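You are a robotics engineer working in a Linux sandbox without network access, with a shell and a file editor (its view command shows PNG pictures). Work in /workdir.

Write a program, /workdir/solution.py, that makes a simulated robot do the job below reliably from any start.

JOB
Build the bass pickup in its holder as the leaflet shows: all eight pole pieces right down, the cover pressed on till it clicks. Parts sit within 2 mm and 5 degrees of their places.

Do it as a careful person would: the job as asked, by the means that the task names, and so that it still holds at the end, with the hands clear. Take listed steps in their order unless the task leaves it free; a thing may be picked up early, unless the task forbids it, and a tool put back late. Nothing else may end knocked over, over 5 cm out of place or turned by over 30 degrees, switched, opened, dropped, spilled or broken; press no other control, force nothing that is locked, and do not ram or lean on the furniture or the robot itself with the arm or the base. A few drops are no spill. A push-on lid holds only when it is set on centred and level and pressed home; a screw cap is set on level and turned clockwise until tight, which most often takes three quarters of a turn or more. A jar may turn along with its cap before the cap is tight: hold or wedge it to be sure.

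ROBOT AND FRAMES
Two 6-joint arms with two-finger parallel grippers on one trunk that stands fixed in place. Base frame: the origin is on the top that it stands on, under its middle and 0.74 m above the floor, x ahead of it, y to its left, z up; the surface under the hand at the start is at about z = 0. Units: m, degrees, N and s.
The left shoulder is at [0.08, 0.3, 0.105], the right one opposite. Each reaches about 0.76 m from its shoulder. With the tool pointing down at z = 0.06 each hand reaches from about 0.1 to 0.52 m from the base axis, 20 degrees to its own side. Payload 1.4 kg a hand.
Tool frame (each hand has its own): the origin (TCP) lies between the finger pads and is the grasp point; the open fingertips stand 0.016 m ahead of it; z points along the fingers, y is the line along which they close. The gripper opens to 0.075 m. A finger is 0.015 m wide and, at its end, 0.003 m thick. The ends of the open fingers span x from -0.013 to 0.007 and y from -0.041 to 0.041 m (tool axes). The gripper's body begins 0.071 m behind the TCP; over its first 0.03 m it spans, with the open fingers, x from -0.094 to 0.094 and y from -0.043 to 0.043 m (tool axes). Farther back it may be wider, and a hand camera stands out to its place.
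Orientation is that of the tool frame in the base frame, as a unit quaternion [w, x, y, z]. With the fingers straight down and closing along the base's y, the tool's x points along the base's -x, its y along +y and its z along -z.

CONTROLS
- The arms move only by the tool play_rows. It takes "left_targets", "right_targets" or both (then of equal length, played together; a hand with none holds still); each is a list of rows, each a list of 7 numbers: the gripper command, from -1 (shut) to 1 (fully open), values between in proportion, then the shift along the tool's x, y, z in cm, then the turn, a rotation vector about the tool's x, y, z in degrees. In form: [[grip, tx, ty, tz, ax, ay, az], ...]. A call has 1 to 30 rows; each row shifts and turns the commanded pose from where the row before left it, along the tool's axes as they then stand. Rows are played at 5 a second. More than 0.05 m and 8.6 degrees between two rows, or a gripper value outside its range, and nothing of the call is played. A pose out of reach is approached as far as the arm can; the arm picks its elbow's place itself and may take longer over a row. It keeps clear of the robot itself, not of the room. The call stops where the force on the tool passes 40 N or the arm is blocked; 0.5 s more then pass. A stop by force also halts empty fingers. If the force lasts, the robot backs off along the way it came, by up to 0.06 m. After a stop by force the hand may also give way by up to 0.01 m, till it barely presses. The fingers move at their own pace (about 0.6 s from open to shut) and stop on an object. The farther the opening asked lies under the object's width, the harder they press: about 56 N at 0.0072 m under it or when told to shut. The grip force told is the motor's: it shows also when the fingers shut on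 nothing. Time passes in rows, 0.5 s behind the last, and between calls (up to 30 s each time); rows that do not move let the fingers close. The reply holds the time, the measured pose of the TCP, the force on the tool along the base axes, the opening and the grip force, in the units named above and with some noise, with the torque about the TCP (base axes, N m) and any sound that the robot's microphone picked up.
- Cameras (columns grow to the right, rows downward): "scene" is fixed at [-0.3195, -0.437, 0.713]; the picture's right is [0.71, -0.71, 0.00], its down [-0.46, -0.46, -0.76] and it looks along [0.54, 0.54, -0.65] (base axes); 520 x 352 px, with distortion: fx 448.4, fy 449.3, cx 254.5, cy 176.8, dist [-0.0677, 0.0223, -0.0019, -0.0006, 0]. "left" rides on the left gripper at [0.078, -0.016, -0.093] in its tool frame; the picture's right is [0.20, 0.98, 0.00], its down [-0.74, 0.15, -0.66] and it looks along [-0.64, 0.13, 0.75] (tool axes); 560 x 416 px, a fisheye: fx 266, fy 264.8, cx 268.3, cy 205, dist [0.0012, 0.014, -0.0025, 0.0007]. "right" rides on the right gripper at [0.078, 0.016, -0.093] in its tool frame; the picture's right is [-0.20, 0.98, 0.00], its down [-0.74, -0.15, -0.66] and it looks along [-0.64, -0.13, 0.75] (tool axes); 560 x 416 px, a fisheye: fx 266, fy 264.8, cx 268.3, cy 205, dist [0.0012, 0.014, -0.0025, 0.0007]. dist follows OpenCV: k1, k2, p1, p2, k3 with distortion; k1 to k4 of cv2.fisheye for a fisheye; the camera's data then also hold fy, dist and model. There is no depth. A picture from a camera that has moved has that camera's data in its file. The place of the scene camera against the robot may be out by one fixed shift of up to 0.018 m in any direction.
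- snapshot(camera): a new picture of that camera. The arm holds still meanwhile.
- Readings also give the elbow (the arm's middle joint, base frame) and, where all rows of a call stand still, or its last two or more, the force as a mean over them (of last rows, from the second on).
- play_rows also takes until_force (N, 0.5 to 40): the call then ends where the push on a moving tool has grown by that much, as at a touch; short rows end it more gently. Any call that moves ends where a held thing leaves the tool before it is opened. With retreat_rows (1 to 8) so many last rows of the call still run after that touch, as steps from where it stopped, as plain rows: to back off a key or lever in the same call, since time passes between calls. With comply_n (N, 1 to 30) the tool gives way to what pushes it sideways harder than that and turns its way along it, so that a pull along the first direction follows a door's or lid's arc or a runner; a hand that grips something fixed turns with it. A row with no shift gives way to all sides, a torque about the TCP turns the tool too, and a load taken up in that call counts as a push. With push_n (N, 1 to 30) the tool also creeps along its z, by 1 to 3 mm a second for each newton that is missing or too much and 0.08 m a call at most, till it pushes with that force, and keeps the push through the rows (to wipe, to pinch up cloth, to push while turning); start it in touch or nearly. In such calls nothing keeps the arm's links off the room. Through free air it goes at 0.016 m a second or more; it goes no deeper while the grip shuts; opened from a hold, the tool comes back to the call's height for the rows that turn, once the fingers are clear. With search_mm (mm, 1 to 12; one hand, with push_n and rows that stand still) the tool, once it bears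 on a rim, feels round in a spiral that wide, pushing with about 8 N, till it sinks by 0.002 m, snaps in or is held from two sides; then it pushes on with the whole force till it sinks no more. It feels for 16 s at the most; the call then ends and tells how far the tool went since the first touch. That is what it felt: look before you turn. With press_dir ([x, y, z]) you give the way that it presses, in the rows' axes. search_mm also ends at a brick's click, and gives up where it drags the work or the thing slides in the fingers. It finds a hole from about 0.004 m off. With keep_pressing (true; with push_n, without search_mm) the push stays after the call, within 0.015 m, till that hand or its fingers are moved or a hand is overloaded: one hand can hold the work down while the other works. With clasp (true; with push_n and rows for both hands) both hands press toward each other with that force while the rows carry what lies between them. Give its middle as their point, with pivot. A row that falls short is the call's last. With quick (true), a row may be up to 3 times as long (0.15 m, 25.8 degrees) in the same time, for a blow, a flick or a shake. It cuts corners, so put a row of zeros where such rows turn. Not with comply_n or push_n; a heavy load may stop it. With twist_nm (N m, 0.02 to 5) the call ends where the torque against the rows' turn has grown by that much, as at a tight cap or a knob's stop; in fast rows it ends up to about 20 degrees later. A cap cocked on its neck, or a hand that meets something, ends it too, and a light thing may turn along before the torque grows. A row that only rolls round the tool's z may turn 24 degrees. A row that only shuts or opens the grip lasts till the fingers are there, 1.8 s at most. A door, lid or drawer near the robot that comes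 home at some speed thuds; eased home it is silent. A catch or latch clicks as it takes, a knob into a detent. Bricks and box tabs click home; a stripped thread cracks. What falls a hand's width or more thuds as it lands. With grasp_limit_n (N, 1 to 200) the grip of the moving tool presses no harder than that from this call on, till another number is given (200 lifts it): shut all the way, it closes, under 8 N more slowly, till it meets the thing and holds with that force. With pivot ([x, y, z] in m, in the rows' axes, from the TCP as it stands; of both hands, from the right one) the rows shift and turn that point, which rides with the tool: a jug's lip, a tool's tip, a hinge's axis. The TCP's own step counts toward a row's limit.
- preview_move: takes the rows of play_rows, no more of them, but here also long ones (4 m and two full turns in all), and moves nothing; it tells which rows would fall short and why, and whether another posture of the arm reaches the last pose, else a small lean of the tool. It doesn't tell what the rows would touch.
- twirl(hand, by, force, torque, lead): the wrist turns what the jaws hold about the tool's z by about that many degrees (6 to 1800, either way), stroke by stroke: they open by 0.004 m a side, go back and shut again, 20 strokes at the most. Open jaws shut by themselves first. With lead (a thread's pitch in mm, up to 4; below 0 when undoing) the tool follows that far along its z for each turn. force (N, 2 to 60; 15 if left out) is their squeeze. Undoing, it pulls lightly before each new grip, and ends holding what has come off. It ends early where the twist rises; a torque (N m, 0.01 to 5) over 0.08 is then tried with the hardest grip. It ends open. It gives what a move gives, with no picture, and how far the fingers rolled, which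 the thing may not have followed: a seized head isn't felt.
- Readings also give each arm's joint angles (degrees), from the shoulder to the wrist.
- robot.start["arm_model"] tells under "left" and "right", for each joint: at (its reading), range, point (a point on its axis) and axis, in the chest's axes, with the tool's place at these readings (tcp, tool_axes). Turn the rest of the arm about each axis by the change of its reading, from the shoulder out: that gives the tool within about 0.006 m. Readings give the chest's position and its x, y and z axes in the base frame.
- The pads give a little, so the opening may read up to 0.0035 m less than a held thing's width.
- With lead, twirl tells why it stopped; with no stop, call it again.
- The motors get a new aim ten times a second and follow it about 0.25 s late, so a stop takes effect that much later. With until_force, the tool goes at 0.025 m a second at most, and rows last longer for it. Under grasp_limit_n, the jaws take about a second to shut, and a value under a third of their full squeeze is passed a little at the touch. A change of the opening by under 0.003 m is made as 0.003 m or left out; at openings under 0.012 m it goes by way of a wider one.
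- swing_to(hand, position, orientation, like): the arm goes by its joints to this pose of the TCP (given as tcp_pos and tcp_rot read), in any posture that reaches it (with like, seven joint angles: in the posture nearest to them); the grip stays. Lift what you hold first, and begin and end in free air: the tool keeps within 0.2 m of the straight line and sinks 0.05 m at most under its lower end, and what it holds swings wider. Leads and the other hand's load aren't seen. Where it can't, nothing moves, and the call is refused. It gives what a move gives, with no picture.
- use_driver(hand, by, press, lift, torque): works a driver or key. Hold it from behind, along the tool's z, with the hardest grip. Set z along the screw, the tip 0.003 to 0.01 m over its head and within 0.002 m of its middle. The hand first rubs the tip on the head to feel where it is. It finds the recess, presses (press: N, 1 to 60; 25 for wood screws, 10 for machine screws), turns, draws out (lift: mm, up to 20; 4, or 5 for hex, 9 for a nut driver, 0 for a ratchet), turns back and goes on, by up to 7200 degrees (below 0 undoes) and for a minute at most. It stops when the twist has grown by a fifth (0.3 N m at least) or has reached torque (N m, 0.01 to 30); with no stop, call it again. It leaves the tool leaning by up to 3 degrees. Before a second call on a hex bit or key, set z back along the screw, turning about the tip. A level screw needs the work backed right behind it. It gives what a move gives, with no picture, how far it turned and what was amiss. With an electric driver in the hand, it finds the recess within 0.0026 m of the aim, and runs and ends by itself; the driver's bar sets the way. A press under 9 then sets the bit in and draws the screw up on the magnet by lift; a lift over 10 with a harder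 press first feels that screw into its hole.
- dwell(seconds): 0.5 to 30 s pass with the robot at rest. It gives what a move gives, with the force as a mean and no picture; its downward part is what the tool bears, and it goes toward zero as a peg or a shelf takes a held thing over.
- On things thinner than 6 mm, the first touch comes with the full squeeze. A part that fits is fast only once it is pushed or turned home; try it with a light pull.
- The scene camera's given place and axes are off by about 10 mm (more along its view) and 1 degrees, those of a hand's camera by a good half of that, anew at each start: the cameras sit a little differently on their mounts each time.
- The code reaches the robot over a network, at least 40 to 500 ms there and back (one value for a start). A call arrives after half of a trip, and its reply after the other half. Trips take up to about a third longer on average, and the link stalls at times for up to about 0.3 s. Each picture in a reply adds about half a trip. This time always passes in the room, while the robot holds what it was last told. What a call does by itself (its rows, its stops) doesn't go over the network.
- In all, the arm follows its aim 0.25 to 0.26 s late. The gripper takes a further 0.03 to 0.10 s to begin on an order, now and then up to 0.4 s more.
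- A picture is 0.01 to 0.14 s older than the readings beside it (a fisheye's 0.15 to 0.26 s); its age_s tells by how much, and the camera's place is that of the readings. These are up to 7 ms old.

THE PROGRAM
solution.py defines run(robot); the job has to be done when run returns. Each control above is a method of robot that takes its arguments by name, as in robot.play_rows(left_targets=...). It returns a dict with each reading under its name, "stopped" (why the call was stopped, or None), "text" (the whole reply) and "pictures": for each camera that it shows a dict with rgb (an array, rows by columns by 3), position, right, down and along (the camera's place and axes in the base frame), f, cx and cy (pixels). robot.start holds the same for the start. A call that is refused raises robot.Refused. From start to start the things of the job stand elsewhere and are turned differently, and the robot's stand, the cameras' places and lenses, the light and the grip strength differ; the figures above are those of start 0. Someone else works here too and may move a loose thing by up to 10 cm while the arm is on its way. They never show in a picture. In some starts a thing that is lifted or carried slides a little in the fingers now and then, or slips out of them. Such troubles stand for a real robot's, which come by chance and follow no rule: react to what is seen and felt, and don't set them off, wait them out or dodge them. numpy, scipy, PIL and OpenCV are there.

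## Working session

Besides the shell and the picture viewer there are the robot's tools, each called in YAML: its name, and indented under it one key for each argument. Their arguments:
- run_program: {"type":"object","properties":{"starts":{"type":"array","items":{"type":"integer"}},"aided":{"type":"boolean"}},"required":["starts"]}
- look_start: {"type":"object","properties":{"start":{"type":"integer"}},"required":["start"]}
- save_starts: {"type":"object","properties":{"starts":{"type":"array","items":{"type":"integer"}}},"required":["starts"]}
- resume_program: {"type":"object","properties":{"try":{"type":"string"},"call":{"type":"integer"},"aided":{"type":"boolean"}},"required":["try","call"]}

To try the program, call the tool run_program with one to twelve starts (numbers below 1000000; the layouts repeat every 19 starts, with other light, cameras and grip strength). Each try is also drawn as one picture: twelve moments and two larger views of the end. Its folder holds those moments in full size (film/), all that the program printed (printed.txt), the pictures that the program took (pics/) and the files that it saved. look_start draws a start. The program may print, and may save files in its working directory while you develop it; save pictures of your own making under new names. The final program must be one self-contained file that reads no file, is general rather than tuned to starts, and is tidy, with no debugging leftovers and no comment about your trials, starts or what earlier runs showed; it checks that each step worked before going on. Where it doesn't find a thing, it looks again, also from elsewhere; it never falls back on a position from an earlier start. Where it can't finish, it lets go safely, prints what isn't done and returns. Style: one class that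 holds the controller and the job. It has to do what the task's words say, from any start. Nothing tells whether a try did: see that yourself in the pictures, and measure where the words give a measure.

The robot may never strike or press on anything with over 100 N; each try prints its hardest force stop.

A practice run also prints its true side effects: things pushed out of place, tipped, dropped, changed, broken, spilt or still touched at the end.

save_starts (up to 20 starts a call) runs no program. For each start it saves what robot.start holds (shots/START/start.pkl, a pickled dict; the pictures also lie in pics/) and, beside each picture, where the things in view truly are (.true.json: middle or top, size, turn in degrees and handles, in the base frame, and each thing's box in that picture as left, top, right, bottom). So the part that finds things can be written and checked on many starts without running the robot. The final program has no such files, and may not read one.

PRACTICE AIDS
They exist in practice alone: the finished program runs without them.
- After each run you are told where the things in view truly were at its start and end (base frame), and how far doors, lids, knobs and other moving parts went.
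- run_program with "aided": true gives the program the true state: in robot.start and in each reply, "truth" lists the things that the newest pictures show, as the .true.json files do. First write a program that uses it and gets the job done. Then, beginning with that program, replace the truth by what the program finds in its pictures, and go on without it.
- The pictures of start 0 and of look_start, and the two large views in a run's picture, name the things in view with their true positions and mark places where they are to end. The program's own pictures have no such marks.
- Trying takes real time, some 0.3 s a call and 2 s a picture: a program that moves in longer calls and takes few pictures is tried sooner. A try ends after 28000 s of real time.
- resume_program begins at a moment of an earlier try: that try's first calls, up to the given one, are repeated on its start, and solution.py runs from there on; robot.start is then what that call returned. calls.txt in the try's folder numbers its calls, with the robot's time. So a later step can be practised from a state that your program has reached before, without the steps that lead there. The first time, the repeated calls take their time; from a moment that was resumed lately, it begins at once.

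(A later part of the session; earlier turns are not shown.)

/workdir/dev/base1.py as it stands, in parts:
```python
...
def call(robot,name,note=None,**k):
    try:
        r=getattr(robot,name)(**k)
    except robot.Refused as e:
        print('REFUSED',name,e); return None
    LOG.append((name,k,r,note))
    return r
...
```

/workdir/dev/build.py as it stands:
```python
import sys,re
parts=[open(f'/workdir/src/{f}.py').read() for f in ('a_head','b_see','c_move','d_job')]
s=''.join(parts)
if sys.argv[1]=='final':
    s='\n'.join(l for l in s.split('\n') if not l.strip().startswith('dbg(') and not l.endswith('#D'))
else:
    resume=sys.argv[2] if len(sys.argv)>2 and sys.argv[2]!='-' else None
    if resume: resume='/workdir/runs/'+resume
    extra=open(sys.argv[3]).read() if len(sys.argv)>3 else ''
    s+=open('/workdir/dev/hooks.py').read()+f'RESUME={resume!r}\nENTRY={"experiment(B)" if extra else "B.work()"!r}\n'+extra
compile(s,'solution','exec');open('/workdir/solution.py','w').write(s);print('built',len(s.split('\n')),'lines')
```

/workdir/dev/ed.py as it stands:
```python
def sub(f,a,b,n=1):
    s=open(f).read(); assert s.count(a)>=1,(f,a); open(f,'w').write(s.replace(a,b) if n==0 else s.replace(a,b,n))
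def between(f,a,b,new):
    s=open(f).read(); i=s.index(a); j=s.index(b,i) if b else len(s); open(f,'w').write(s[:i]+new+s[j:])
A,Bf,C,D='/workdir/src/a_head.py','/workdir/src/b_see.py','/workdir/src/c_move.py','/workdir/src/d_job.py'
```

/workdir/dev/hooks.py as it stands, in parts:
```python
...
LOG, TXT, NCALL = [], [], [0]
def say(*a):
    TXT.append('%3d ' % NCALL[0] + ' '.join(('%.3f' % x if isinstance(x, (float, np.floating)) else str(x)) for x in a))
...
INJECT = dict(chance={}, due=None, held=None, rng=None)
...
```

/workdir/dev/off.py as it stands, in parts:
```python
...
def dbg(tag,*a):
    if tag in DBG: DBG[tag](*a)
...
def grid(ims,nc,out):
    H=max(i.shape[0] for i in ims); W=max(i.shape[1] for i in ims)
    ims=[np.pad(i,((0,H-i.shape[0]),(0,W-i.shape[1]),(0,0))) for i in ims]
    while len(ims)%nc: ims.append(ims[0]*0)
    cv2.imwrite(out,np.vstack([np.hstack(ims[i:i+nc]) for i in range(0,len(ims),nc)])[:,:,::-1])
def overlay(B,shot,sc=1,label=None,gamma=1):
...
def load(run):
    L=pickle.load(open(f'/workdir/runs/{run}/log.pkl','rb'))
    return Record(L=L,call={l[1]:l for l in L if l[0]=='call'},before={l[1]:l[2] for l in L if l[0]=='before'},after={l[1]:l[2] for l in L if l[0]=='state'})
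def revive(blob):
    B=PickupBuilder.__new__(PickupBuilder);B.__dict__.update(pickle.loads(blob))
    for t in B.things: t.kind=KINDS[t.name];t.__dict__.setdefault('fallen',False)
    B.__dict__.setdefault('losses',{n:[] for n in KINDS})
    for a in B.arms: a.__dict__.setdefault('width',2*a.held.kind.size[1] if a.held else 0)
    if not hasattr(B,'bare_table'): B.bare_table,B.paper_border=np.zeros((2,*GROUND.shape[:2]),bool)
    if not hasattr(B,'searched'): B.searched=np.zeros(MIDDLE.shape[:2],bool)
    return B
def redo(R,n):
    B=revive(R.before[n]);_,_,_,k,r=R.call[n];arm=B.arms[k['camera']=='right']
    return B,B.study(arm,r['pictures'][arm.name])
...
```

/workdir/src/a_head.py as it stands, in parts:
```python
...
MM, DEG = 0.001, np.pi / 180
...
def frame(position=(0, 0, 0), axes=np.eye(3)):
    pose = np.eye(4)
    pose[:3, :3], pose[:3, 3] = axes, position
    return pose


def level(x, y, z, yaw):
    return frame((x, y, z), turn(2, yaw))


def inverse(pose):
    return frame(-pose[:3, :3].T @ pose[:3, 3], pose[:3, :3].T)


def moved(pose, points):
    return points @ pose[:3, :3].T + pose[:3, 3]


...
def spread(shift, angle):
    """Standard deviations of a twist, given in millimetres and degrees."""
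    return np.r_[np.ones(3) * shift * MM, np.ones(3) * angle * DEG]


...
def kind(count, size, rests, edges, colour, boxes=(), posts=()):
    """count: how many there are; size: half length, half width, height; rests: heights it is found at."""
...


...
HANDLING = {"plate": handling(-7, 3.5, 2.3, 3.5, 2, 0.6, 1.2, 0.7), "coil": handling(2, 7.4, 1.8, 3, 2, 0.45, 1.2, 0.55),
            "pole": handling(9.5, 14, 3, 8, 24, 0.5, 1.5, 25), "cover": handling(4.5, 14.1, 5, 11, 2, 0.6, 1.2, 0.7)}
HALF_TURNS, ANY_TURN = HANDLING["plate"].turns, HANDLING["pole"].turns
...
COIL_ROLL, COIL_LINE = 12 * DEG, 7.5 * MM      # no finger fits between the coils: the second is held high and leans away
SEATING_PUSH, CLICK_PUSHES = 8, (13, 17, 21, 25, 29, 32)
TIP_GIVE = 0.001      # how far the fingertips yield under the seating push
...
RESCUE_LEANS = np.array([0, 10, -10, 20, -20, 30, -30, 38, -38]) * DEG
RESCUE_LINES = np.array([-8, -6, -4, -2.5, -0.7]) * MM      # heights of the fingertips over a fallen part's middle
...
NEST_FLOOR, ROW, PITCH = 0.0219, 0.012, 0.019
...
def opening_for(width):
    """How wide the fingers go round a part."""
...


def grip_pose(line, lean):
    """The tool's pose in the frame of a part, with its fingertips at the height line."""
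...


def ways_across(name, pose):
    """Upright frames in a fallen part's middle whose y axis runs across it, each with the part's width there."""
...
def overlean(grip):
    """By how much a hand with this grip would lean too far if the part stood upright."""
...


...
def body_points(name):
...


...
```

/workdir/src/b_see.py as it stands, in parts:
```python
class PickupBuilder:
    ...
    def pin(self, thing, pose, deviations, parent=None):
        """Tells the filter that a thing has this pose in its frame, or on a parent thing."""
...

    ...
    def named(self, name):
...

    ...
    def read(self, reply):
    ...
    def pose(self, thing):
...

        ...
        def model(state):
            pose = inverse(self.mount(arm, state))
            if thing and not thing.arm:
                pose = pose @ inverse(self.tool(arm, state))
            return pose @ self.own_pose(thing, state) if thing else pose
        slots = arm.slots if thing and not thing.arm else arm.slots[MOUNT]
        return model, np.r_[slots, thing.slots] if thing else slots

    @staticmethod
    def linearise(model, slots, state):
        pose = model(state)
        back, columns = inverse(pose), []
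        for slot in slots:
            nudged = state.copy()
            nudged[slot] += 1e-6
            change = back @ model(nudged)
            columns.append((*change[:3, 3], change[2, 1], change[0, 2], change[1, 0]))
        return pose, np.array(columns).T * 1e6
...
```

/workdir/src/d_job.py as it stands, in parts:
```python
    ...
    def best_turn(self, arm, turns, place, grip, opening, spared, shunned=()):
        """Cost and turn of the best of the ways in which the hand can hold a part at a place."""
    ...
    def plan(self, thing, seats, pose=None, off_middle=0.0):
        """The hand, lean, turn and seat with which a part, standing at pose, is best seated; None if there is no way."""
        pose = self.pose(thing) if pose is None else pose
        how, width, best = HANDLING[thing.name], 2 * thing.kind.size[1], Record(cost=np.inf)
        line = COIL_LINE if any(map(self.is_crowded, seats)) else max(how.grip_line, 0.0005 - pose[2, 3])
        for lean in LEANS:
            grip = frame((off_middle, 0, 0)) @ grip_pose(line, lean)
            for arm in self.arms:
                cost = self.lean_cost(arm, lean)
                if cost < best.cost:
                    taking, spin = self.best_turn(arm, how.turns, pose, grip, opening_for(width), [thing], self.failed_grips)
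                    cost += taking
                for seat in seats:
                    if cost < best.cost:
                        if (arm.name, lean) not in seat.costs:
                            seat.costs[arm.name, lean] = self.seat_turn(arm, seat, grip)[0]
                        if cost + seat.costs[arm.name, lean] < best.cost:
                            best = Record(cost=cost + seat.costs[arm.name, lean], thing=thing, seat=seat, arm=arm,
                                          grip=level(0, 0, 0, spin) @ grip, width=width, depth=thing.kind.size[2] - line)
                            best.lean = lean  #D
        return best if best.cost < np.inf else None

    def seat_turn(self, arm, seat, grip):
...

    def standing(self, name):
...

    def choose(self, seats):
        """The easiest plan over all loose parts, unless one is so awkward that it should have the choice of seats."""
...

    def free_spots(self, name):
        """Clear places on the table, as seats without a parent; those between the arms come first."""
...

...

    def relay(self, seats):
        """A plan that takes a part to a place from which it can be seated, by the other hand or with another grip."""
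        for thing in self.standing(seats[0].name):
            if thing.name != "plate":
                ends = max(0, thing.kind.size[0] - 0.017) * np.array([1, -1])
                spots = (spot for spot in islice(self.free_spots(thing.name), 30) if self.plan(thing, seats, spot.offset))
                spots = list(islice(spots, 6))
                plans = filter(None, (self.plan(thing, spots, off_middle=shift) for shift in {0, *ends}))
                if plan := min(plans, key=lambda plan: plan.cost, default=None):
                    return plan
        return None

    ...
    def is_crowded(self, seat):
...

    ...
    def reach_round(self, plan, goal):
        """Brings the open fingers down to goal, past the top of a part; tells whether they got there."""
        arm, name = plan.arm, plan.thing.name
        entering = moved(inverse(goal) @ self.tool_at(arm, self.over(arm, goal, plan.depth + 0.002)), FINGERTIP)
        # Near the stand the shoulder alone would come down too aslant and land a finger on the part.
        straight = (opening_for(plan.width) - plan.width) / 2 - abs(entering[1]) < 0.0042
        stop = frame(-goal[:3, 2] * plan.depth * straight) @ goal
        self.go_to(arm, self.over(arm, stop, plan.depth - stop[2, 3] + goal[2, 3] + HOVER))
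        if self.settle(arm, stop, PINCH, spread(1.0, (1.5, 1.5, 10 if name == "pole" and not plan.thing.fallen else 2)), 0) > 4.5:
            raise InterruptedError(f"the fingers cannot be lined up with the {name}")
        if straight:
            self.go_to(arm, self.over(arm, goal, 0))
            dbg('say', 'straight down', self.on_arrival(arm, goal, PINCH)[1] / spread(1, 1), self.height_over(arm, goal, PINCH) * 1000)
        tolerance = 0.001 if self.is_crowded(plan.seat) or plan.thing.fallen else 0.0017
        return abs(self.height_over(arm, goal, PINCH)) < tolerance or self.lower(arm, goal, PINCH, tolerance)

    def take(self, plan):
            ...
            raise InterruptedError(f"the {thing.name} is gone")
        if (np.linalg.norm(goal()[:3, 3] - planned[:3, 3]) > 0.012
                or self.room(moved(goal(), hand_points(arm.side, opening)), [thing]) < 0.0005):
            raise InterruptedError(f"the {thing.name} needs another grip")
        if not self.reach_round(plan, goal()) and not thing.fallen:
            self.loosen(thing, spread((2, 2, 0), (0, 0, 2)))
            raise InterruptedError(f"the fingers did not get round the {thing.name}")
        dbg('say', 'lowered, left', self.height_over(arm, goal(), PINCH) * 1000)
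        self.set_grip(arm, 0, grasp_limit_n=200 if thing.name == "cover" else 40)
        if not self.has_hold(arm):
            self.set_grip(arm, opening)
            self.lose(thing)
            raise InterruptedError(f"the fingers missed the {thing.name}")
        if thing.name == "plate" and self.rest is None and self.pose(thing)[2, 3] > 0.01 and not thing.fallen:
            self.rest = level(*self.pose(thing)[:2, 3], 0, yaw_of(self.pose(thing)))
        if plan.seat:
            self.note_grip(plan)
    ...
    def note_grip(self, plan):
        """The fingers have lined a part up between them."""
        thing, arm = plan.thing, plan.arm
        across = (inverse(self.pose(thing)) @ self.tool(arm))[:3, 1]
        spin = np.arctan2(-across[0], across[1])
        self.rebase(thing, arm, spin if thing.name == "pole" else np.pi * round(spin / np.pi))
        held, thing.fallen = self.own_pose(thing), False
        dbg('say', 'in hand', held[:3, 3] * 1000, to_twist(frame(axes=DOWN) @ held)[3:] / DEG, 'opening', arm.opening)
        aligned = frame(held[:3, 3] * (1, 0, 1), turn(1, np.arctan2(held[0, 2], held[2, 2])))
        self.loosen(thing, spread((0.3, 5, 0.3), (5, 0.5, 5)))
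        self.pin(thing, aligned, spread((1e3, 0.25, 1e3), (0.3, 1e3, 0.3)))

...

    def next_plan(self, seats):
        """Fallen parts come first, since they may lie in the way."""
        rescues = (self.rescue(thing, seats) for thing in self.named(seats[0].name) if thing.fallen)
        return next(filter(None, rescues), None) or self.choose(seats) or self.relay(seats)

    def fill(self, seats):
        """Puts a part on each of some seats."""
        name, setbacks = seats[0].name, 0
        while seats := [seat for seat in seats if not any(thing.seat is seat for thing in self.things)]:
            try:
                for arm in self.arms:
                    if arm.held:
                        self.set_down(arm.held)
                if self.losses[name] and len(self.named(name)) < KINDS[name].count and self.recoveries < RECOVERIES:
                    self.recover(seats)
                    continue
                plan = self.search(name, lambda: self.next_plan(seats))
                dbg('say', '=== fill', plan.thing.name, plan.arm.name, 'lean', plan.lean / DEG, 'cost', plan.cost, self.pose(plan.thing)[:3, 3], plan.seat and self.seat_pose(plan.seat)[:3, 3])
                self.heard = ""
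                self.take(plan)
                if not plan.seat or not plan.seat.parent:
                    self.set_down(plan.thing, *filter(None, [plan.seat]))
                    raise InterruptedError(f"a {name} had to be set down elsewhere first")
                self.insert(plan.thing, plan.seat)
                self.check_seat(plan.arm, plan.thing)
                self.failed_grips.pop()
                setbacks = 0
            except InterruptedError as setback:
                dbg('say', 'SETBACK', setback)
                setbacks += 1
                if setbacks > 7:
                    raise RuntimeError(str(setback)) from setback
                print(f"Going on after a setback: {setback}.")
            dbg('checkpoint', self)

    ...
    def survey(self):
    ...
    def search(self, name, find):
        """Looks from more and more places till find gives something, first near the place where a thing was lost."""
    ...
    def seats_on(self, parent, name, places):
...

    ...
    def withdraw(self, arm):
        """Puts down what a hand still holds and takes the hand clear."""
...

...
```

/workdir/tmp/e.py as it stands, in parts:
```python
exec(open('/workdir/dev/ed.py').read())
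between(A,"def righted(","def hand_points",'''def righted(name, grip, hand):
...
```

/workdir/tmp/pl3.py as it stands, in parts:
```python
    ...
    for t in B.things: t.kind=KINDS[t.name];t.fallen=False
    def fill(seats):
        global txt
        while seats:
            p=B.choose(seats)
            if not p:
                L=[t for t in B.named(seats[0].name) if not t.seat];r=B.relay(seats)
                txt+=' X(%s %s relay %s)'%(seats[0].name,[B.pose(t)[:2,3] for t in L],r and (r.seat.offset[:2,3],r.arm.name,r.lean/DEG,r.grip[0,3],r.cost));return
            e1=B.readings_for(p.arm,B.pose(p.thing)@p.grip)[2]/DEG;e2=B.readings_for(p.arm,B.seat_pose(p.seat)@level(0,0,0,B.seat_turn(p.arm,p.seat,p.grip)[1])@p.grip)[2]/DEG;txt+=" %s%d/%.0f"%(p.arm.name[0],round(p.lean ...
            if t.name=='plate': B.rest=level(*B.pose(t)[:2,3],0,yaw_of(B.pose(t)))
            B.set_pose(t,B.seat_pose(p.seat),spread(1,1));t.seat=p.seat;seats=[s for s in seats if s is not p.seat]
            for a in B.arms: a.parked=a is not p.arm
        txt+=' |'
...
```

```bash
cd /workdir; for s in 89 90 91 93 94; do echo "== $s"; grep -v "look \|CHECKPOINT\|settle\|nudge\|>> " runs/031_start$s/log.txt | awk '!(/rescue inf/ && c++>0)' | cut -c1-170 | tail -n +2; done
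```

```text
== 89
 19 === fill plate left lean 5.000 cost 1.192 [0.36 0.24 0.02] [0.31 0.03 0.02]
 26      lower 1.077
 26 lowered, left 1.077
 27 in hand [-0.91 -0.22 10.79] [0.35 5.07 0.07] opening 0.053
 30 INJECTED plate
 30    STOP injected slip
 31 SETBACK a part slipped out of the fingers
 39 FALLEN plate 0.872 [363.18 168.51   8.94] tilt 15 err [-0.82  0.51 -3.06] true tilt 15
 39 rescue inf 0
 41 fallen fit 0.979 2.049 [ 0.23  0.67 -2.07  0.16  0.35 -0.34]
 43 fallen fit 0.932 1.182 [-0.15  0.48 -0.3   0.05  0.22  0.11]
 45 fallen fit 0.982 3.276 [-0.21  0.24  0.22  0.1   0.   -0.26]
 47 fallen fit 0.936 2.987 [ 0.06 -0.38  0.17 -0.13 -0.01  0.17]
 49 fallen fit 0.946 0.464 [-0.09  0.13  0.08  0.06  0.   -0.02]
 51 fallen fit 0.867 1.337 [-0.03 -0.41 -0.39 -0.13  0.01  0.04]
 55 fallen fit 0.985 1.421 [ 0.06 -0.08  0.    0.02 -0.13  0.17]
 57 fallen fit 0.906 1.074 [ 0.27 -0.16 -0.6  -0.07 -0.03 -0.01]
 66 fallen fit 0.987 0.820 [-0.19  0.02  0.01 -0.08 -0.07  0.05]
 68 fallen fit 0.935 1.390 [-0.25  0.06  0.13 -0.12 -0.04 -0.01]
 88 GIVE UP no plate was found within reach
 89 real 258.254 cpu 34.929 pics 37
== 90
 19 === fill plate left lean 5.000 cost 1.327 [0.24 0.35 0.02] [0.31 0.13 0.02]
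 24      lower 0.275
 24 lowered, left 0.275
 25 in hand [-0.18  0.36  9.96] [-0.05  4.98  0.73] opening 0.054
 28 INJECTED plate
 28    STOP injected slip
 29 SETBACK a part slipped out of the fingers
 31 === fill plate left lean 5.000 cost 2.491 [0.26 0.35 0.02] [0.31 0.13 0.02]
 37      lower 0.808
 37 lowered, left 0.808
 38 in hand [-0.49 -0.39 10.41] [0.11 4.86 0.07] opening 0.054
 41 INJECTED plate
 41    STOP injected slip
 42 SETBACK a part slipped out of the fingers
 51 FALLEN plate 0.850 [274.47 372.96   9.91] tilt 24 err [-0.53 -1.04 -5.09] true tilt 22
 51 rescue inf 0
 53 fallen fit 0.841 2.082 [ 1.31 -1.2   1.15  2.56 -1.11 -0.67]
 56 fallen fit 0.863 8.252 [-1.01  0.28 -1.38  0.01  1.16  0.41]
 58 fallen fit 0.821 1.036 [-0.07 -0.26  0.08 -0.27  0.1   0.04]
 60 fallen fit 0.789 4.060 [-0.35  0.5  -0.26  0.    0.09  0.33]
 63 fallen fit 0.879 0.324 [ 0.13 -0.02 -0.03 -0.05  0.03  0.04]
 66 fallen fit 0.786 5.023 [-0.56  0.09  0.04 -0.42  0.17 -0.15]
 71 fallen fit 0.797 0.619 [-0.03 -0.06  0.07 -0.13  0.11  0.06]
104 GIVE UP no plate was found within reach
105 real 301.569 cpu 41.517 pics 39
== 91
 19 === fill plate left lean 5.000 cost 1.275 [0.2  0.17 0.02] [0.31 0.03 0.02]
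 25      lower -0.274
 25 lowered, left -0.274
 26 in hand [1.81 0.61 9.22] [-0.39  5.47  0.71] opening 0.054
 29 INJECTED plate
 29    STOP injected slip
 30 SETBACK a part slipped out of the fingers
 82 GIVE UP no plate was found within reach
 83 real 203.281 cpu 11.958 pics 34
== 93
 19 === fill plate left lean 5.000 cost 0.846 [0.32 0.36 0.02] [0.31 0.12 0.02]
 25      lower 1.805
 27      lower 1.294
 27 lowered, left 1.294
 28 in hand [ 0.32  0.27 10.86] [0.05 5.14 0.01] opening 0.053
 31 INJECTED plate
 31    STOP injected slip
 32 SETBACK a part slipped out of the fingers
 41 FALLEN plate 0.861 [347.46 326.48  11.08] tilt 14 err [-2.54 -0.52 -3.92] true tilt 15
 41 rescue 6.480 -0.700
 41 === fill plate left lean 0.000 cost 6.480 [0.35 0.33 0.01] [0.31 0.12 0.02]
 44 fallen fit 0.742 0.391 [ 0.59 -0.11  0.39 -1.79 -0.48 -0.45]
 47      lower 1.957
 49      lower 0.766
 49 lowered, left 0.766
 50 in hand [ 0.05  0.77 17.61] [0.09 4.93 0.12] opening 0.053
 52    STOP stopped in row 18 (left hand): the held thing left the tool; the commanded pose is now the measured one
 53 SETBACK a part slipped out of the fingers
108 GIVE UP no plate was found within reach
109 real 278.949 cpu 26.079 pics 39
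== 94
 19 === fill plate right lean 5.000 cost 1.151 [0.17 0.06 0.02] [ 0.31 -0.07  0.02]
 23 SETBACK the plate is gone
 25 === fill plate left lean 10.000 cost 1.530 [0.17 0.06 0.02] [ 0.31 -0.07  0.02]
 32      lower 0.458
 32 lowered, left 0.458
 33 in hand [ 0.09 -0.09 10.56] [-0.39 10.38 -0.3 ] opening 0.054
 36 INJECTED plate
 36    STOP injected slip
 37 SETBACK a part slipped out of the fingers
 90 GIVE UP no plate was found within reach
 91 real 237.190 cpu 13.944 pics 36
```

```bash
cd /workdir; grep -n "look" runs/031_start91/log.txt | sed -n 10,14p; grep -n "look" runs/031_start94/log.txt | sed -n 12,16p; python3 - <<'E'
exec(open('/workdir/dev/off.py').read())
ims=[]
for run,after,k in (('031_start89',31,0),('031_start90',42,0),('031_start91',30,0),('031_start93',32,0),('031_start93',53,0),('031_start94',37,0)):
    R=load(run);n=[n for n in sorted(R.before) if n>after][k];B,s=redo(R,n);ims.append(overlay(B,s,1,f'{run[4:]} {n}',0.8))
    Bl=revive(R.after[max(R.after)]);print(run,[(t.fallen,Bl.pose(t)[:3,3]*1000) for t in Bl.named('plate')],Bl.rest is not None and Bl.rest[:2,3]*1000,[ (v['centre'],v['tilt']) for v in R.call[n][4]['truth'] if 'basep' in v['name']])
grid(ims,3,'tmp/a.png')
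E
```

```text
25: 32    look left  
26: 34    look left  
27: 36    look left  
28: 38    look left  
29: 40    look left  
28: 39    look left  
29: 41    look left  
30: 44    look right  
31: 47    look left  
32: 49    look left  
031_start89 [(True, array([363.18, 168.76,   7.35]))] [357.47 235.46] [([0.364, 0.168, 0.012], 15)]
031_start90 [(True, array([273.79, 372.58,   9.97]))] [242.24 352.76] [([0.275, 0.374, 0.015], 22)]
031_start91 [(False, array([228.51, 134.11,   0.1 ]))] [196.49 173.49] [([0.23, 0.134, 0.005], 0)]
031_start93 [(False, array([343.27, 249.28,   0.18]))] [317.29 357.94] [([0.35, 0.327, 0.015], 15)]
031_start93 [(False, array([343.27, 249.28,   0.18]))] [317.29 357.94] [([0.345, 0.25, 0.005], 0)]
031_start94 [(False, array([212.28,  31.7 ,   0.19]))] [165.59  64.26] [([0.213, 0.031, 0.005], 0)]
```

View /workdir/tmp/a.png

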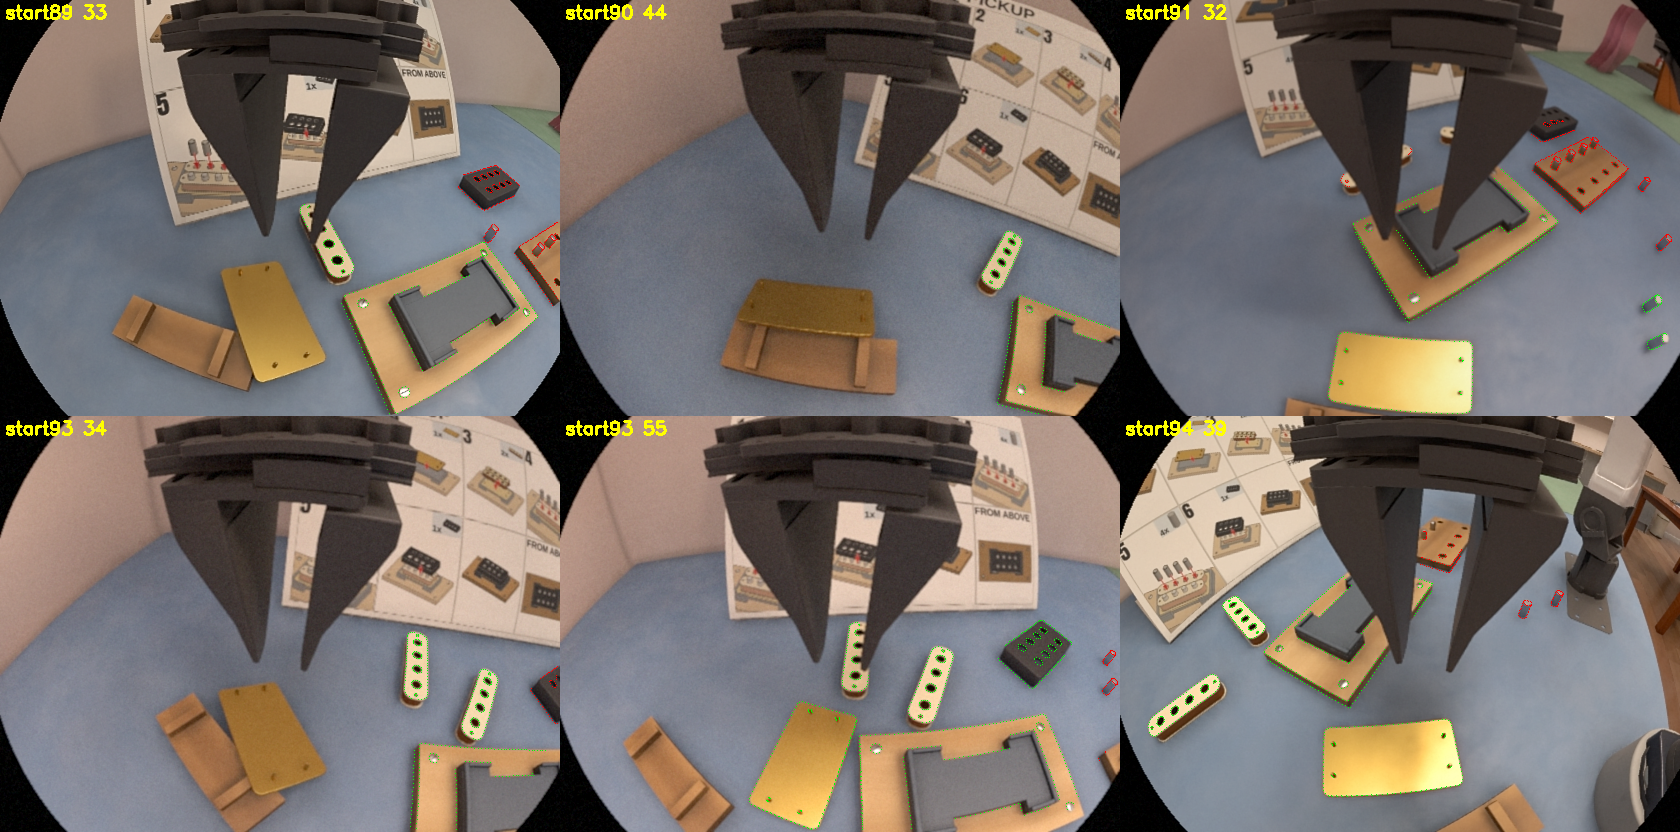

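```bash
cd /workdir; python3 - <<'E'
exec(open('/workdir/dev/ed.py').read())
sub(A,'''SEATING_PUSH, CLICK''','''PINS_AT, PINS_WIDTH, PINS_LINE, PINS_TOP = np.array([40.45, 26.6, 3, 10]) * MM      # the pair of pins at an end of the plate
SEATING_PUSH, CLICK''')
sub(D,'''        how, width, best = HANDLING[thing.name], 2 * thing.kind.size[1], Record(cost=np.inf)
        line = COIL_LINE if any(map(self.is_crowded, seats)) else max(how.grip_line, 0.0005 - pose[2, 3])
''','''        how, (width, top), best = HANDLING[thing.name], thing.kind.size[1:] * (2, 1), Record(cost=np.inf)
        line = COIL_LINE if any(map(self.is_crowded, seats)) else how.grip_line
        if thing.name == "plate" and off_middle:
            width, line, top = PINS_WIDTH, PINS_LINE, PINS_TOP
''')
sub(D,'''                        if (arm.name, lean) not in seat.costs:
                            seat.costs[arm.name, lean] = self.seat_turn(arm, seat, grip)[0]
                        if cost + seat.costs[arm.name, lean] < best.cost:
                            best = Record(cost=cost + seat.costs[arm.name, lean], thing=thing, seat=seat, arm=arm,
                                          grip=level(0, 0, 0, spin) @ grip, width=width, depth=thing.kind.size[2] - line)
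''','''                        if (way := (arm.name, lean, off_middle)) not in seat.costs:
                            seat.costs[way] = self.seat_turn(arm, seat, grip)[0]
                        if cost + seat.costs[way] < best.cost:
                            best = Record(cost=cost + seat.costs[way], thing=thing, seat=seat, arm=arm,
                                          grip=level(0, 0, 0, spin) @ grip, width=width, depth=top - line)
''')
between(D,'    def relay(self, seats):','    @staticmethod\n    def new_seat','''    def plan_by_ends(self, thing, seats, shifts):
        plans = filter(None, (self.plan(thing, seats, off_middle=shift) for shift in shifts))
        return min(plans, key=lambda plan: plan.cost, default=None)

    def relay(self, thing, seats):
        """A plan that takes a part to a place from which it can be seated, by the other hand or with another grip."""
        end = max(0, thing.kind.size[0] - 0.017)
        spots = (spot for spot in islice(self.free_spots(thing.name), 30) if self.plan(thing, seats, spot.offset))
        return self.plan_by_ends(thing, list(islice(spots, 6)), {0, end, -end})

    def rescue(self, thing):
        """A plan that takes a fallen part, to be stood up on the table."""
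        pose, end, best = self.pose(thing), max(0, thing.kind.size[0] - 0.025), Record(cost=np.inf)
        for (place, width), line, lean, shift in product(ways_across(thing.name, pose), RESCUE_LINES, RESCUE_LEANS, {0, end, -end}):
            hold = frame((shift, 0, 0)) @ grip_pose(line, lean)
            for arm, spin in product(self.arms, HALF_TURNS):
                grip = inverse(pose) @ place @ level(0, 0, 0, spin) @ hold
                cost = 500 * (line - RESCUE_LINES[0]) + 40 * abs(shift) + 3 * lean ** 2 + min(overlean(grip) / (8 * DEG), 3) ** 2
                if cost < best.cost:
                    cost += self.best_turn(arm, [spin], place, hold, opening_for(width), [thing], self.failed_grips)[0]
                if cost < best.cost:
                    top = moved(inverse(place) @ pose, body_points(thing.name))[:, 2].max()
                    best = Record(cost=cost, thing=thing, seat=None, arm=arm, grip=grip, width=width, depth=top - line)
                    best.lean, best.line = lean, line  #D
        dbg('say', 'rescue', best.cost, getattr(best, 'line', 0) * 1000)
        return best if best.cost < np.inf else None

    def plans(self, seats):
        """Ways to go on, or None for each that fails; fallen parts come first, since they may lie in the way."""
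        name = seats[0].name
        yield from (self.rescue(thing) for thing in self.named(name) if thing.fallen and name != "plate")
        yield self.choose(seats)
        if name == "plate":      # where its edges cannot be got at, it is taken by two of its pins
            yield from (self.plan_by_ends(thing, seats, (PINS_AT, -PINS_AT)) for thing in self.named(name))
        else:
            yield from (self.relay(thing, seats) for thing in self.standing(name))

''')
between(D,'    def next_plan(self, seats):','    def fill(','')
sub(D,'lambda: self.next_plan(seats))','lambda: next(filter(None, self.plans(seats)), None))')
sub(D,'''        self.pin(thing, aligned, spread((1e3, 0.25, 1e3), (0.3, 1e3, 0.3)))''','''        askew = 2 if arm.width == PINS_WIDTH else 0.3
        self.pin(thing, aligned, spread((1e3, 0.8 * askew, 1e3), (askew, 1e3, askew)))''')
sub(D,'''grasp_limit_n=200 if thing.name == "cover" else 40''','''grasp_limit_n=200 if thing.name == "cover" or arm.width == PINS_WIDTH else 40''')
sub(D,'''tolerance = 0.001 if self.is_crowded(plan.seat) or plan.thing.fallen else 0.0017''','''tolerance = 0.001 if self.is_crowded(plan.seat) or plan.thing.fallen or plan.width == PINS_WIDTH else 0.0017''')
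E
cat > tmp/x8.py <<'E'
def experiment(B):
    n=lambda: sum('INJECTED' in l for l in TXT)
    INJECT['seed']=7
    INJECT['chance']={'plate':lambda B: n()<1}
    B.survey()
    holder = B.search("holder", lambda: B.named("holder"))[0]
    try: B.fill(B.seats_on(holder, "plate", [(0, 0, NEST_FLOOR)]))
    except RuntimeError as e: say('GIVE UP',e)
    for a in B.arms: B.withdraw(a)
    raise SystemExit
E
sed -i 's/raise SystemExit/return/' tmp/x8.py; python3 dev/build.py dev - tmp/x8.py
cat > tmp/k5.py <<'E'
exec(open('/workdir/dev/off.py').read())
for run in ('031_start89','031_start90','031_start91','031_start93','031_start94'):
    R=load(run);B=revive(R.after[max(R.after)]);B.failed_grips=[]
    seats=B.seats_on(B.named('holder')[0],'plate',[(0,0,NEST_FLOOR)])
    p=next(filter(None,B.plans(seats)),None);print(run,p and (p.cost,p.arm.name,p.lean/DEG,p.grip[:3,3]*1000))
E
python3 tmp/k5.py
```

```text
built 2113 lines
031_start89 (np.float64(1.7040782956672549), 'left', np.float64(10.0), array([-38.37,   0.  ,  19.97]))
031_start90 (np.float64(3.0373726689174045), 'left', np.float64(5.0), array([39.4 ,  0.  , 19.55]))
031_start91 (np.float64(3.4306310703305334), 'right', np.float64(10.0), array([-42.53,   0.  ,  19.97]))
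031_start93 (np.float64(1.47814375047384), 'left', np.float64(5.0), array([-39.4 ,   0.  ,  19.55]))
031_start94 (np.float64(1.243327301456445), 'right', np.float64(5.0), array([39.4 ,  0.  , 19.55]))
```

run_program:
  starts: [89,90,91,93,94]
  aided: true

```text
start 89: the program ran to its end; ended at 162 s after 60 calls; force stops 0; side effects: none; picture: runs/032_start89/film.png
truly, at the start (base frame, m): pickup baseplate middle [0.358, 0.236, 0.023], turned -118.0 degrees; pickup coil middle [0.422, 0.103, 0.007], turned -178.0 degrees; pickup coil middle [0.15, 0.153, 0.007], turned -90.0 degrees; pole piece middle [0.275, -0.162, 0.015], turned -90.0 degrees; pole piece middle [0.319, -0.126, 0.015], turned -90.0 degrees; pole piece middle [0.319, -0.162, 0.015], turned -90.0 degrees; pole piece middle [0.368, -0.081, 0.011], turned 30.0 degrees; pole piece middle [0.243, -0.27, 0.011], turned 26.0 degrees; pickup cover middle [0.436, -0.162, 0.009], turned -86.0 degrees; plate rest middle [0.358, 0.236, 0.009], turned -118.0 degrees; pole block middle [0.297, -0.18, 0.006], turned -90.0 degrees; leaflet middle [0.596, 0.042, 0.133], turned -85.0 degrees
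truly, at the end (base frame, m): pickup baseplate middle [0.312, 0.025, 0.027], turned 90.0 degrees; pickup coil middle [0.422, 0.103, 0.007], turned -178.0 degrees; pickup coil middle [0.15, 0.153, 0.007], turned -90.0 degrees; pole piece middle [0.101, -0.005, 0.011], turned 145.0 degrees; pole piece middle [0.275, -0.162, 0.015], turned -90.0 degrees; pole piece middle [0.168, -0.193, 0.011], turned -52.0 degrees; pole piece middle [0.221, -0.225, 0.011], turned -1.0 degrees; pole piece middle [0.319, -0.126, 0.015], turned -90.0 degrees; pole piece middle [0.319, -0.162, 0.015], turned -90.0 degrees; pole piece middle [0.368, -0.081, 0.011], turned 30.0 degrees; pole piece middle [0.243, -0.27, 0.011], turned 26.0 degrees; pickup cover middle [0.436, -0.162, 0.009], turned -86.0 degrees; plate rest middle [0.358, 0.237, 0.009], turned -119.0 degrees; pole block middle [0.297, -0.18, 0.006], turned -90.0 degrees
Going on after a setback: a part slipped out of the fingers.

start 90: the program ran to its end; ended at 145 s after 54 calls; force stops 0; side effects: none; picture: runs/032_start90/film.png
truly, at the start (base frame, m): pickup baseplate middle [0.242, 0.353, 0.023], turned -70.0 degrees; pickup coil middle [0.401, 0.23, 0.007], turned -17.0 degrees; pickup coil middle [0.181, 0.194, 0.007], turned -163.0 degrees; pole piece middle [0.085, 0.047, 0.011], turned 170.0 degrees; pole piece middle [0.254, -0.099, 0.015], turned -96.0 degrees; pole piece middle [0.172, -0.198, 0.011], turned 77.0 degrees; pole piece middle [0.306, -0.032, 0.015], turned -96.0 degrees; pole piece middle [0.302, -0.068, 0.015], turned -96.0 degrees; pole piece middle [0.323, -0.103, 0.011], turned 23.0 degrees; pole piece middle [0.294, -0.139, 0.015], turned -96.0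 degrees; pickup cover middle [0.464, -0.073, 0.009], turned -128.0 degrees; leaflet middle [0.591, 0.232, 0.133], turned -88.0 degrees; plate rest middle [0.242, 0.353, 0.009], turned -70.0 degrees; pole block middle [0.278, -0.083, 0.006], turned -96.0 degrees
truly, at the end (base frame, m): pickup baseplate middle [0.312, 0.125, 0.027], turned 90.0 degrees; pickup coil middle [0.401, 0.23, 0.007], turned -17.0 degrees; pickup coil middle [0.181, 0.194, 0.007], turned -163.0 degrees; pole piece middle [0.225, 0.132, 0.011], turned 167.0 degrees; pole piece middle [0.085, 0.047, 0.011], turned 170.0 degrees; pole piece middle [0.254, -0.099, 0.015], turned -96.0 degrees; pole piece middle [0.172, -0.198, 0.011], turned 77.0 degrees; pole piece middle [0.306, -0.032, 0.015], turned -96.0 degrees; pole piece middle [0.302, -0.068, 0.015], turned -96.0 degrees; pole piece middle [0.323, -0.103, 0.011], turned 23.0 degrees; pole piece middle [0.294, -0.139, 0.015], turned -96.0 degrees; pickup cover middle [0.464, -0.073, 0.009], turned -128.0 degrees; plate rest middle [0.242, 0.353, 0.009], turned -70.0 degrees; pole block middle [0.278, -0.083, 0.006], turned -96.0 degrees; leaflet middle [0.591, 0.232, 0.133], turned -88.0 degrees
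Going on after a setback: a part slipped out of the fingers.

start 91: the program ran to its end; ended at 147 s after 62 calls; force stops 0; side effects: none; picture: runs/032_start91/film.png
truly, at the start (base frame, m): pickup baseplate middle [0.198, 0.173, 0.023], turned -125.0 degrees; pickup coil middle [0.41, -0.073, 0.007], turned 41.0 degrees; pickup coil middle [0.423, 0.055, 0.007], turned 102.0 degrees; pole piece middle [0.108, -0.053, 0.011], turned 76.0 degrees; pole piece middle [0.158, -0.169, 0.011], turned 49.0 degrees; pole piece middle [0.135, -0.079, 0.011], turned -179.0 degrees; pole piece middle [0.224, -0.248, 0.011], turned 64.0 degrees; pole piece middle [0.319, -0.126, 0.015], turned -90.0 degrees; pole piece middle [0.319, -0.162, 0.015], turned -90.0 degrees; pole piece middle [0.319, -0.198, 0.015], turned -90.0 degrees; pole piece middle [0.319, -0.234, 0.015], turned -90.0 degrees; pickup cover middle [0.396, -0.224, 0.009], turned -91.0 degrees; pole block middle [0.297, -0.18, 0.006], turned -90.0 degrees; plate rest middle [0.198, 0.173, 0.009], turned -125.0 degrees; leaflet middle [0.624, -0.035, 0.133], turned -93.0 degrees
truly, at the end (base frame, m): pickup baseplate middle [0.312, 0.025, 0.027], turned 90.0 degrees; pickup coil middle [0.41, -0.073, 0.007], turned 41.0 degrees; pickup coil middle [0.423, 0.055, 0.007], turned 102.0 degrees; pole piece middle [0.108, -0.053, 0.011], turned 76.0 degrees; pole piece middle [0.158, -0.169, 0.011], turned 49.0 degrees; pole piece middle [0.135, -0.079, 0.011], turned -179.0 degrees; pole piece middle [0.224, -0.248, 0.011], turned 64.0 degrees; pole piece middle [0.319, -0.126, 0.015], turned -90.0 degrees; pole piece middle [0.319, -0.162, 0.015], turned -90.0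 degrees; pole piece middle [0.319, -0.198, 0.015], turned -90.0 degrees; pole piece middle [0.319, -0.234, 0.015], turned -90.0 degrees; pickup cover middle [0.396, -0.224, 0.009], turned -91.0 degrees; plate rest middle [0.199, 0.173, 0.009], turned -125.0 degrees; pole block middle [0.297, -0.18, 0.006], turned -90.0 degrees
Going on after a setback: a move was cut short.

start 93: the program ran to its end; ended at 393 s after 151 calls; force stops 0; side effects: none; picture: runs/032_start93/film.png
truly, at the start (base frame, m): pickup baseplate middle [0.319, 0.36, 0.023], turned -124.0 degrees; pickup coil middle [0.411, 0.143, 0.007], turned -28.0 degrees; pickup coil middle [0.447, 0.209, 0.007], turned -6.0 degrees; pole piece middle [0.291, -0.035, 0.015], turned -85.0 degrees; pole piece middle [0.377, -0.082, 0.011], turned -171.0 degrees; pole piece middle [0.42, -0.122, 0.011], turned 153.0 degrees; pickup cover middle [0.444, 0.0, 0.009], turned -62.0 degrees; plate rest middle [0.319, 0.36, 0.009], turned -124.0 degrees; leaflet middle [0.618, 0.158, 0.133], turned -88.0 degrees; pole block middle [0.273, -0.091, 0.006], turned -85.0 degrees
truly, at the end (base frame, m): pickup baseplate middle [0.312, 0.125, 0.027], turned -90.0 degrees; pickup coil middle [0.411, 0.143, 0.007], turned -28.0 degrees; pickup coil middle [0.447, 0.209, 0.007], turned -6.0 degrees; pole piece middle [0.147, 0.02, 0.011], turned -32.0 degrees; pole piece middle [0.152, -0.077, 0.011], turned 79.0 degrees; pole piece middle [0.122, -0.045, 0.011], turned 74.0 degrees; pole piece middle [0.107, -0.156, 0.011], turned 174.0 degrees; pole piece middle [0.377, -0.082, 0.011], turned -171.0 degrees; pole piece middle [0.42, -0.122, 0.011], turned 153.0 degrees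; pole piece middle [0.179, -0.127, 0.011], turned -168.0 degrees; pickup cover middle [0.444, 0.0, 0.009], turned -62.0 degrees; plate rest middle [0.32, 0.36, 0.009], turned -124.0 degrees; pole block middle [0.273, -0.091, 0.006], turned -85.0 degrees
Going on after a setback: a part slipped out of the fingers.
Going on after a setback: the fingers missed the plate.
Going on after a setback: the plate is not right down in its seat.
Going on after a setback: the plate needs another grip.
Going on after a setback: the fingers missed the plate.
Going on after a setback: the plate needs another grip.
Going on after a setback: the fingers missed the plate.

start 94: the program ran to its end; ended at 166 s after 66 calls; force stops 0; side effects: none; picture: runs/032_start94/film.png
truly, at the start (base frame, m): pickup baseplate middle [0.166, 0.064, 0.023], turned -110.0 degrees; pickup coil middle [0.425, -0.012, 0.007], turned 169.0 degrees; pickup coil middle [0.391, 0.101, 0.007], turned 73.0 degrees; pole piece middle [0.153, -0.171, 0.011], turned 7.0 degrees; pole piece middle [0.177, -0.243, 0.011], turned -168.0 degrees; pole piece middle [0.205, -0.393, 0.011], turned -25.0 degrees; pole piece middle [0.319, -0.226, 0.015], turned -90.0 degrees; pole piece middle [0.319, -0.262, 0.015], turned -90.0 degrees; pole piece middle [0.319, -0.298, 0.015], turned -90.0 degrees; pole piece middle [0.417, -0.362, 0.011], turned 16.0 degrees; pickup cover middle [0.428, -0.256, 0.009], turned -12.0 degrees; pole block middle [0.297, -0.28, 0.006], turned -90.0 degrees; leaflet middle [0.599, -0.14, 0.133], turned -89.0 degrees
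truly, at the end (base frame, m): pickup baseplate middle [0.312, -0.075, 0.027], turned -90.0 degrees; pickup coil middle [0.425, -0.012, 0.007], turned 169.0 degrees; pickup coil middle [0.391, 0.101, 0.007], turned 73.0 degrees; pole piece middle [0.153, -0.171, 0.011], turned 7.0 degrees; pole piece middle [0.177, -0.243, 0.011], turned -168.0 degrees; pole piece middle [0.115, -0.216, 0.011], turned -27.0 degrees; pole piece middle [0.205, -0.393, 0.011], turned -25.0 degrees; pole piece middle [0.319, -0.226, 0.015], turned -90.0 degrees; pole piece middle [0.319, -0.262, 0.015], turned -90.0 degrees; pole piece middle [0.319, -0.298, 0.015], turned -90.0 degrees; pole piece middle [0.417, -0.362, 0.011], turned 16.0 degrees; pickup cover middle [0.428, -0.256, 0.009], turned -12.0 degrees; pole block middle [0.297, -0.28, 0.006], turned -90.0 degrees; plate rest middle [0.166, 0.064, 0.009], turned -110.0 degrees; leaflet middle [0.599, -0.14, 0.133], turned -89.0 degrees
Going on after a setback: the plate is gone.
Going on after a setback: a part slipped out of the fingers.
```

```bash
cd /workdir; for s in 89 90 91 94 93; do echo "== $s"; grep -v "CHECKPOINT\|nudge\|>> \|settle [1-6]\|look [a-z]* *$" runs/032_start$s/log.txt | awk '$1>30' | cut -c1-150 ; done | grep -v "settle 0" | head -130
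```

```text
== 89
 38 FALLEN plate 0.843 [350.75 155.63   5.11] tilt 11 err [-0.25 -0.37 -5.89] true tilt 13
 38 === fill plate left lean 5.000 cost 1.201 [0.35 0.16 0.  ] [0.31 0.03 0.02]
 40 fallen fit 0.942 1.499 [ 0.11 -0.82  1.46 -2.3  -0.22  0.23]
 43      lower -0.422
 43 lowered, left -0.422
 44 in hand [-40.46  -0.51  22.44] [ 0.12  4.66 -0.05] opening 0.026
 48    look left *pla:0.80/1 [T-E [ 1.33 -0.03  0.1 ] tilt 0/0.3] 
 51    look left *pla:0.81/2 [T-E [ 1.26 -0.29  0.3 ] tilt 1/0.8] 
 53 touch: depth 2.514 miss [-0.03  0.05  0.    0.26 -0.2   0.16] force [-2.4  4.7  1.1]
 54 pressed: depth [1.21 0.06 3.08] force [ 0.   0.3 10.4]
 58    look left +pla:0.80/3 [T-E [ 0.78 -0.12 -0.25] tilt 0/0.2] 
 58 seated True [0.03 0.24 0.44]
 60 real 166.522 cpu 20.012 pics 17
== 90
 31 === fill plate left lean 5.000 cost 2.699 [0.26 0.36 0.02] [0.31 0.13 0.02]
 37      lower 0.522
 37 lowered, left 0.522
 38 in hand [-1.21 -0.12 10.09] [ 0.1   4.69 -0.08] opening 0.054
 42    look left *pla:0.70/1 [T-E [ 0.3  -0.22  0.34] tilt 0/0.7] 
 44    look left *pla:0.58/1 [T-E [1.08 0.11 0.72] tilt 1/0.8] 
 47 touch: depth 2.144 miss [ 0.03  0.28  0.    0.08  0.2  -0.07] force [-2.1  0.6  1.3]
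 48 pressed: depth [ 0.23 -0.19  2.83] force [-1.9  1.1 10.3]
 52    look left +pla:0.86/3 [T-E [ 1.02 -0.32 -0.6 ] tilt 0/0.2] 
 52 seated True [-0.12  0.17  0.76]
 54 real 142.709 cpu 6.935 pics 14
== 91
 31 SETBACK a move was cut short
 34 set down: height 6.017 tilt 1.263 [0.2  0.17] 1.217
 38 === fill plate left lean 5.000 cost 1.891 [0.2  0.17 0.02] [0.31 0.03 0.02]
 38    cross room 0.050 0.320
 44      lower -0.480
 44 lowered, left -0.480
 45 in hand [-0.67  0.6   9.21] [ 0.57  4.48 -0.14] opening 0.054
 49    look left SLID? 0.71>0.80 [ 0.59 -5.96 -0.35] *pla:0.71/62 [T-E [ 1.56 -0.54 -1.39] tilt 0/1.0] 
 52    look left *pla:0.82/5 [T-E [ 1.77 -0.56  0.45] tilt 2/1.2] 
 56 touch: depth 1.626 miss [0.35 0.9  0.01 0.69 0.21 0.25] force [-1.5  2.9  1.3]
 57 pressed: depth [1.47 0.75 3.  ] force [-0.4  1.2 10.9]
 61    look left +pla:0.86/4 [T-E [ 1.86 -0.68 -0.82] tilt 0/0.3] 
 61 seated True [-0.3  -0.08  1.03]
 62 real 159.077 cpu 6.688 pics 15
== 94
 32      lower 0.707
 32 lowered, left 0.707
 33 in hand [-0.45  0.55 10.81] [-0.15 10.14  0.56] opening 0.054
 36 INJECTED plate
 36    STOP injected slip
 37 SETBACK a part slipped out of the fingers
 39 === fill plate right lean 5.000 cost 1.256 [ 0.2   0.01 -0.  ] [ 0.31 -0.07  0.02]
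 44      lower 0.159
 44 lowered, left 0.159
 45 in hand [-38.64   0.12  23.57] [ 0.26  5.45 -0.06] opening 0.026
 48    look right *pla:0.79/1 [T-E [1.87 0.29 0.4 ] tilt 1/1.3] 
 53    look right SLID? 0.63>0.72 [ 1.15 -1.31 -0.57] *pla:0.63/2 [T-E [ 1.06 -0.45  0.73] tilt 2/1.9] 
 59 touch: depth 2.728 miss [-0.44  0.02  0.   -0.31  0.26  0.27] force [-3.1 -1.2  0.6]
 60 pressed: depth [0.1  0.11 3.34] force [ 0.1  0.7 10.4]
 64    look right +pla:0.93/4 [T-E [ 1.23  0.09 -0.38] tilt 0/0.5] 
 64 seated True [ 0.01 -0.25  0.58]
 66 real 166.615 cpu 7.326 pics 16
== 93
 37 FALLEN plate 0.853 [330.04 215.17  11.9 ] tilt 15 err [-0.96 -1.83 -3.1 ] true tilt 14
 37 === fill plate left lean 5.000 cost 1.240 [0.33 0.21 0.01] [0.31 0.12 0.02]
 39 fallen fit 0.836 7.964 [-3.67 -0.59  2.37 -1.56 -5.38 -1.16]
 43      lower 0.612
 43 lowered, left 0.612
 45 SETBACK the fingers missed the plate
 53 FALLEN plate 0.865 [336.61 218.99  11.35] tilt 11 err [-0.39 -3.01 -3.65] true tilt 11
 53 === fill plate left lean 5.000 cost 1.495 [0.34 0.22 0.01] [0.31 0.12 0.02]
 55 fallen fit 0.783 1.552 [-1.7   0.04  0.92 -1.16 -1.96 -0.11]
 58      lower 1.922
 60      lower -0.967
 60 lowered, left -0.967
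 61 in hand [-40.39  -0.88  22.33] [-0.31  4.95 -0.28] opening 0.026
 64    look left *pla:0.80/9 [T-E [-0.38 -1.49 -0.53] tilt 1/0.6] 
 66    look left SLID? 0.68>0.78 [-0.35  1.08  1.41] *pla:0.68/3 [T-E [-0.08 -2.38 -0.58] tilt 1/0.8] 
 70 touch: depth 2.037 miss [-0.53 -0.28  0.   -0.05  0.3   0.19] force [-2.1  1.7  2.6]
 71 pressed: depth [-0.51 -1.47  2.61] force [-0.3  0.1 10.3]
 75    look left +pla:0.62/21 [T-E [ 0.4  -1.12  4.28] tilt 2/0.1] 
 75 seated False [0.02 0.02 0.01]
 78    look left +pla:0.15/10 [T-E [ 0.4  -1.11  4.28] tilt 2/0.1] 
 81 tamp left [ 0.74 -0.27  2.13] force [ 1.1  0.5 11.6]
 83 proud 3.132
 83 SETBACK the plate is not right down in its seat
 91 FALLEN plate 0.752 [312.88 119.83  25.56] tilt 2 err [-0.12 -2.17 -3.44] true tilt 2
 91 === fill plate left lean 5.000 cost 5.744 [0.31 0.12 0.03] [0.31 0.12 0.02]
 93 fallen fit 0.800 5.269 [-0.5   0.97  2.13  2.17  5.96 -1.84]
 93 SETBACK the plate needs another grip
 93 === fill plate left lean 5.000 cost 4.705 [0.31 0.12 0.03] [0.31 0.12 0.02]
 95 fallen fit 0.407 2.424 [-0.26 -0.32 -0.41 -0.35  0.25 -0.13]
 98      lower 2.723
100      lower -0.335
100 lowered, left -0.335
102 SETBACK the fingers missed the plate
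110 FALLEN plate 0.758 [313.56 119.67  24.51] tilt 1 err [ 0.56 -2.33 -4.49] true tilt 2
110 === fill plate left lean 5.000 cost 7.185 [0.31 0.12 0.02] [0.31 0.12 0.02]
112 fallen fit 0.637 13.127 [-0.7   1.49  3.38  1.81  9.87 -2.84]
112 SETBACK the plate needs another grip
112 === fill plate left lean -5.000 cost 5.960 [0.31 0.12 0.03] [0.31 0.12 0.02]
115 fallen fit 0.476 1.048 [-0.03 -0.   -0.3  -0.38  0.   -0.15]
117      lower -0.152
117 lowered, left -0.152
119 SETBACK the fingers missed the plate
127 FALLEN plate 0.749 [313.49 119.7   25.54] tilt 0 err [ 0.49 -2.3  -3.46] true tilt 2
127 === fill plate left lean 0.000 cost 7.751 [0.31 0.12 0.02] [0.31 0.12 0.02]
129 fallen fit 0.968 0.624 [ 0.47  0.   -0.11  0.22  2.88 -0.35]
131      lower 0.409
131 lowered, left 0.409
132 in hand [40.64  0.48 19.81] [ 0.15 -0.14 -0.06] opening 0.026
136    look left *pla:0.91/1 [T-E [-1.31  1.99  1.75] tilt 2/1.2] 
138    look left *pla:0.88/1 [T-E [-0.77  2.2   1.51] tilt 2/1.2] 
144 touch: depth 2.371 miss [-0.22  0.9   0.    0.27  0.2  -0.22] force [-1.3  2.1  1. ]
145 pressed: depth [-0.3   1.91  3.95] force [ 0.4 -1.2 10. ]
149    look left +pla:0.93/1 [T-E [-1.32  1.91 -0.32] tilt 0/0.2] 
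149 seated True [ 0.27 -0.11  0.6 ]
151 real 429.370 cpu 78.254 pics 43
```

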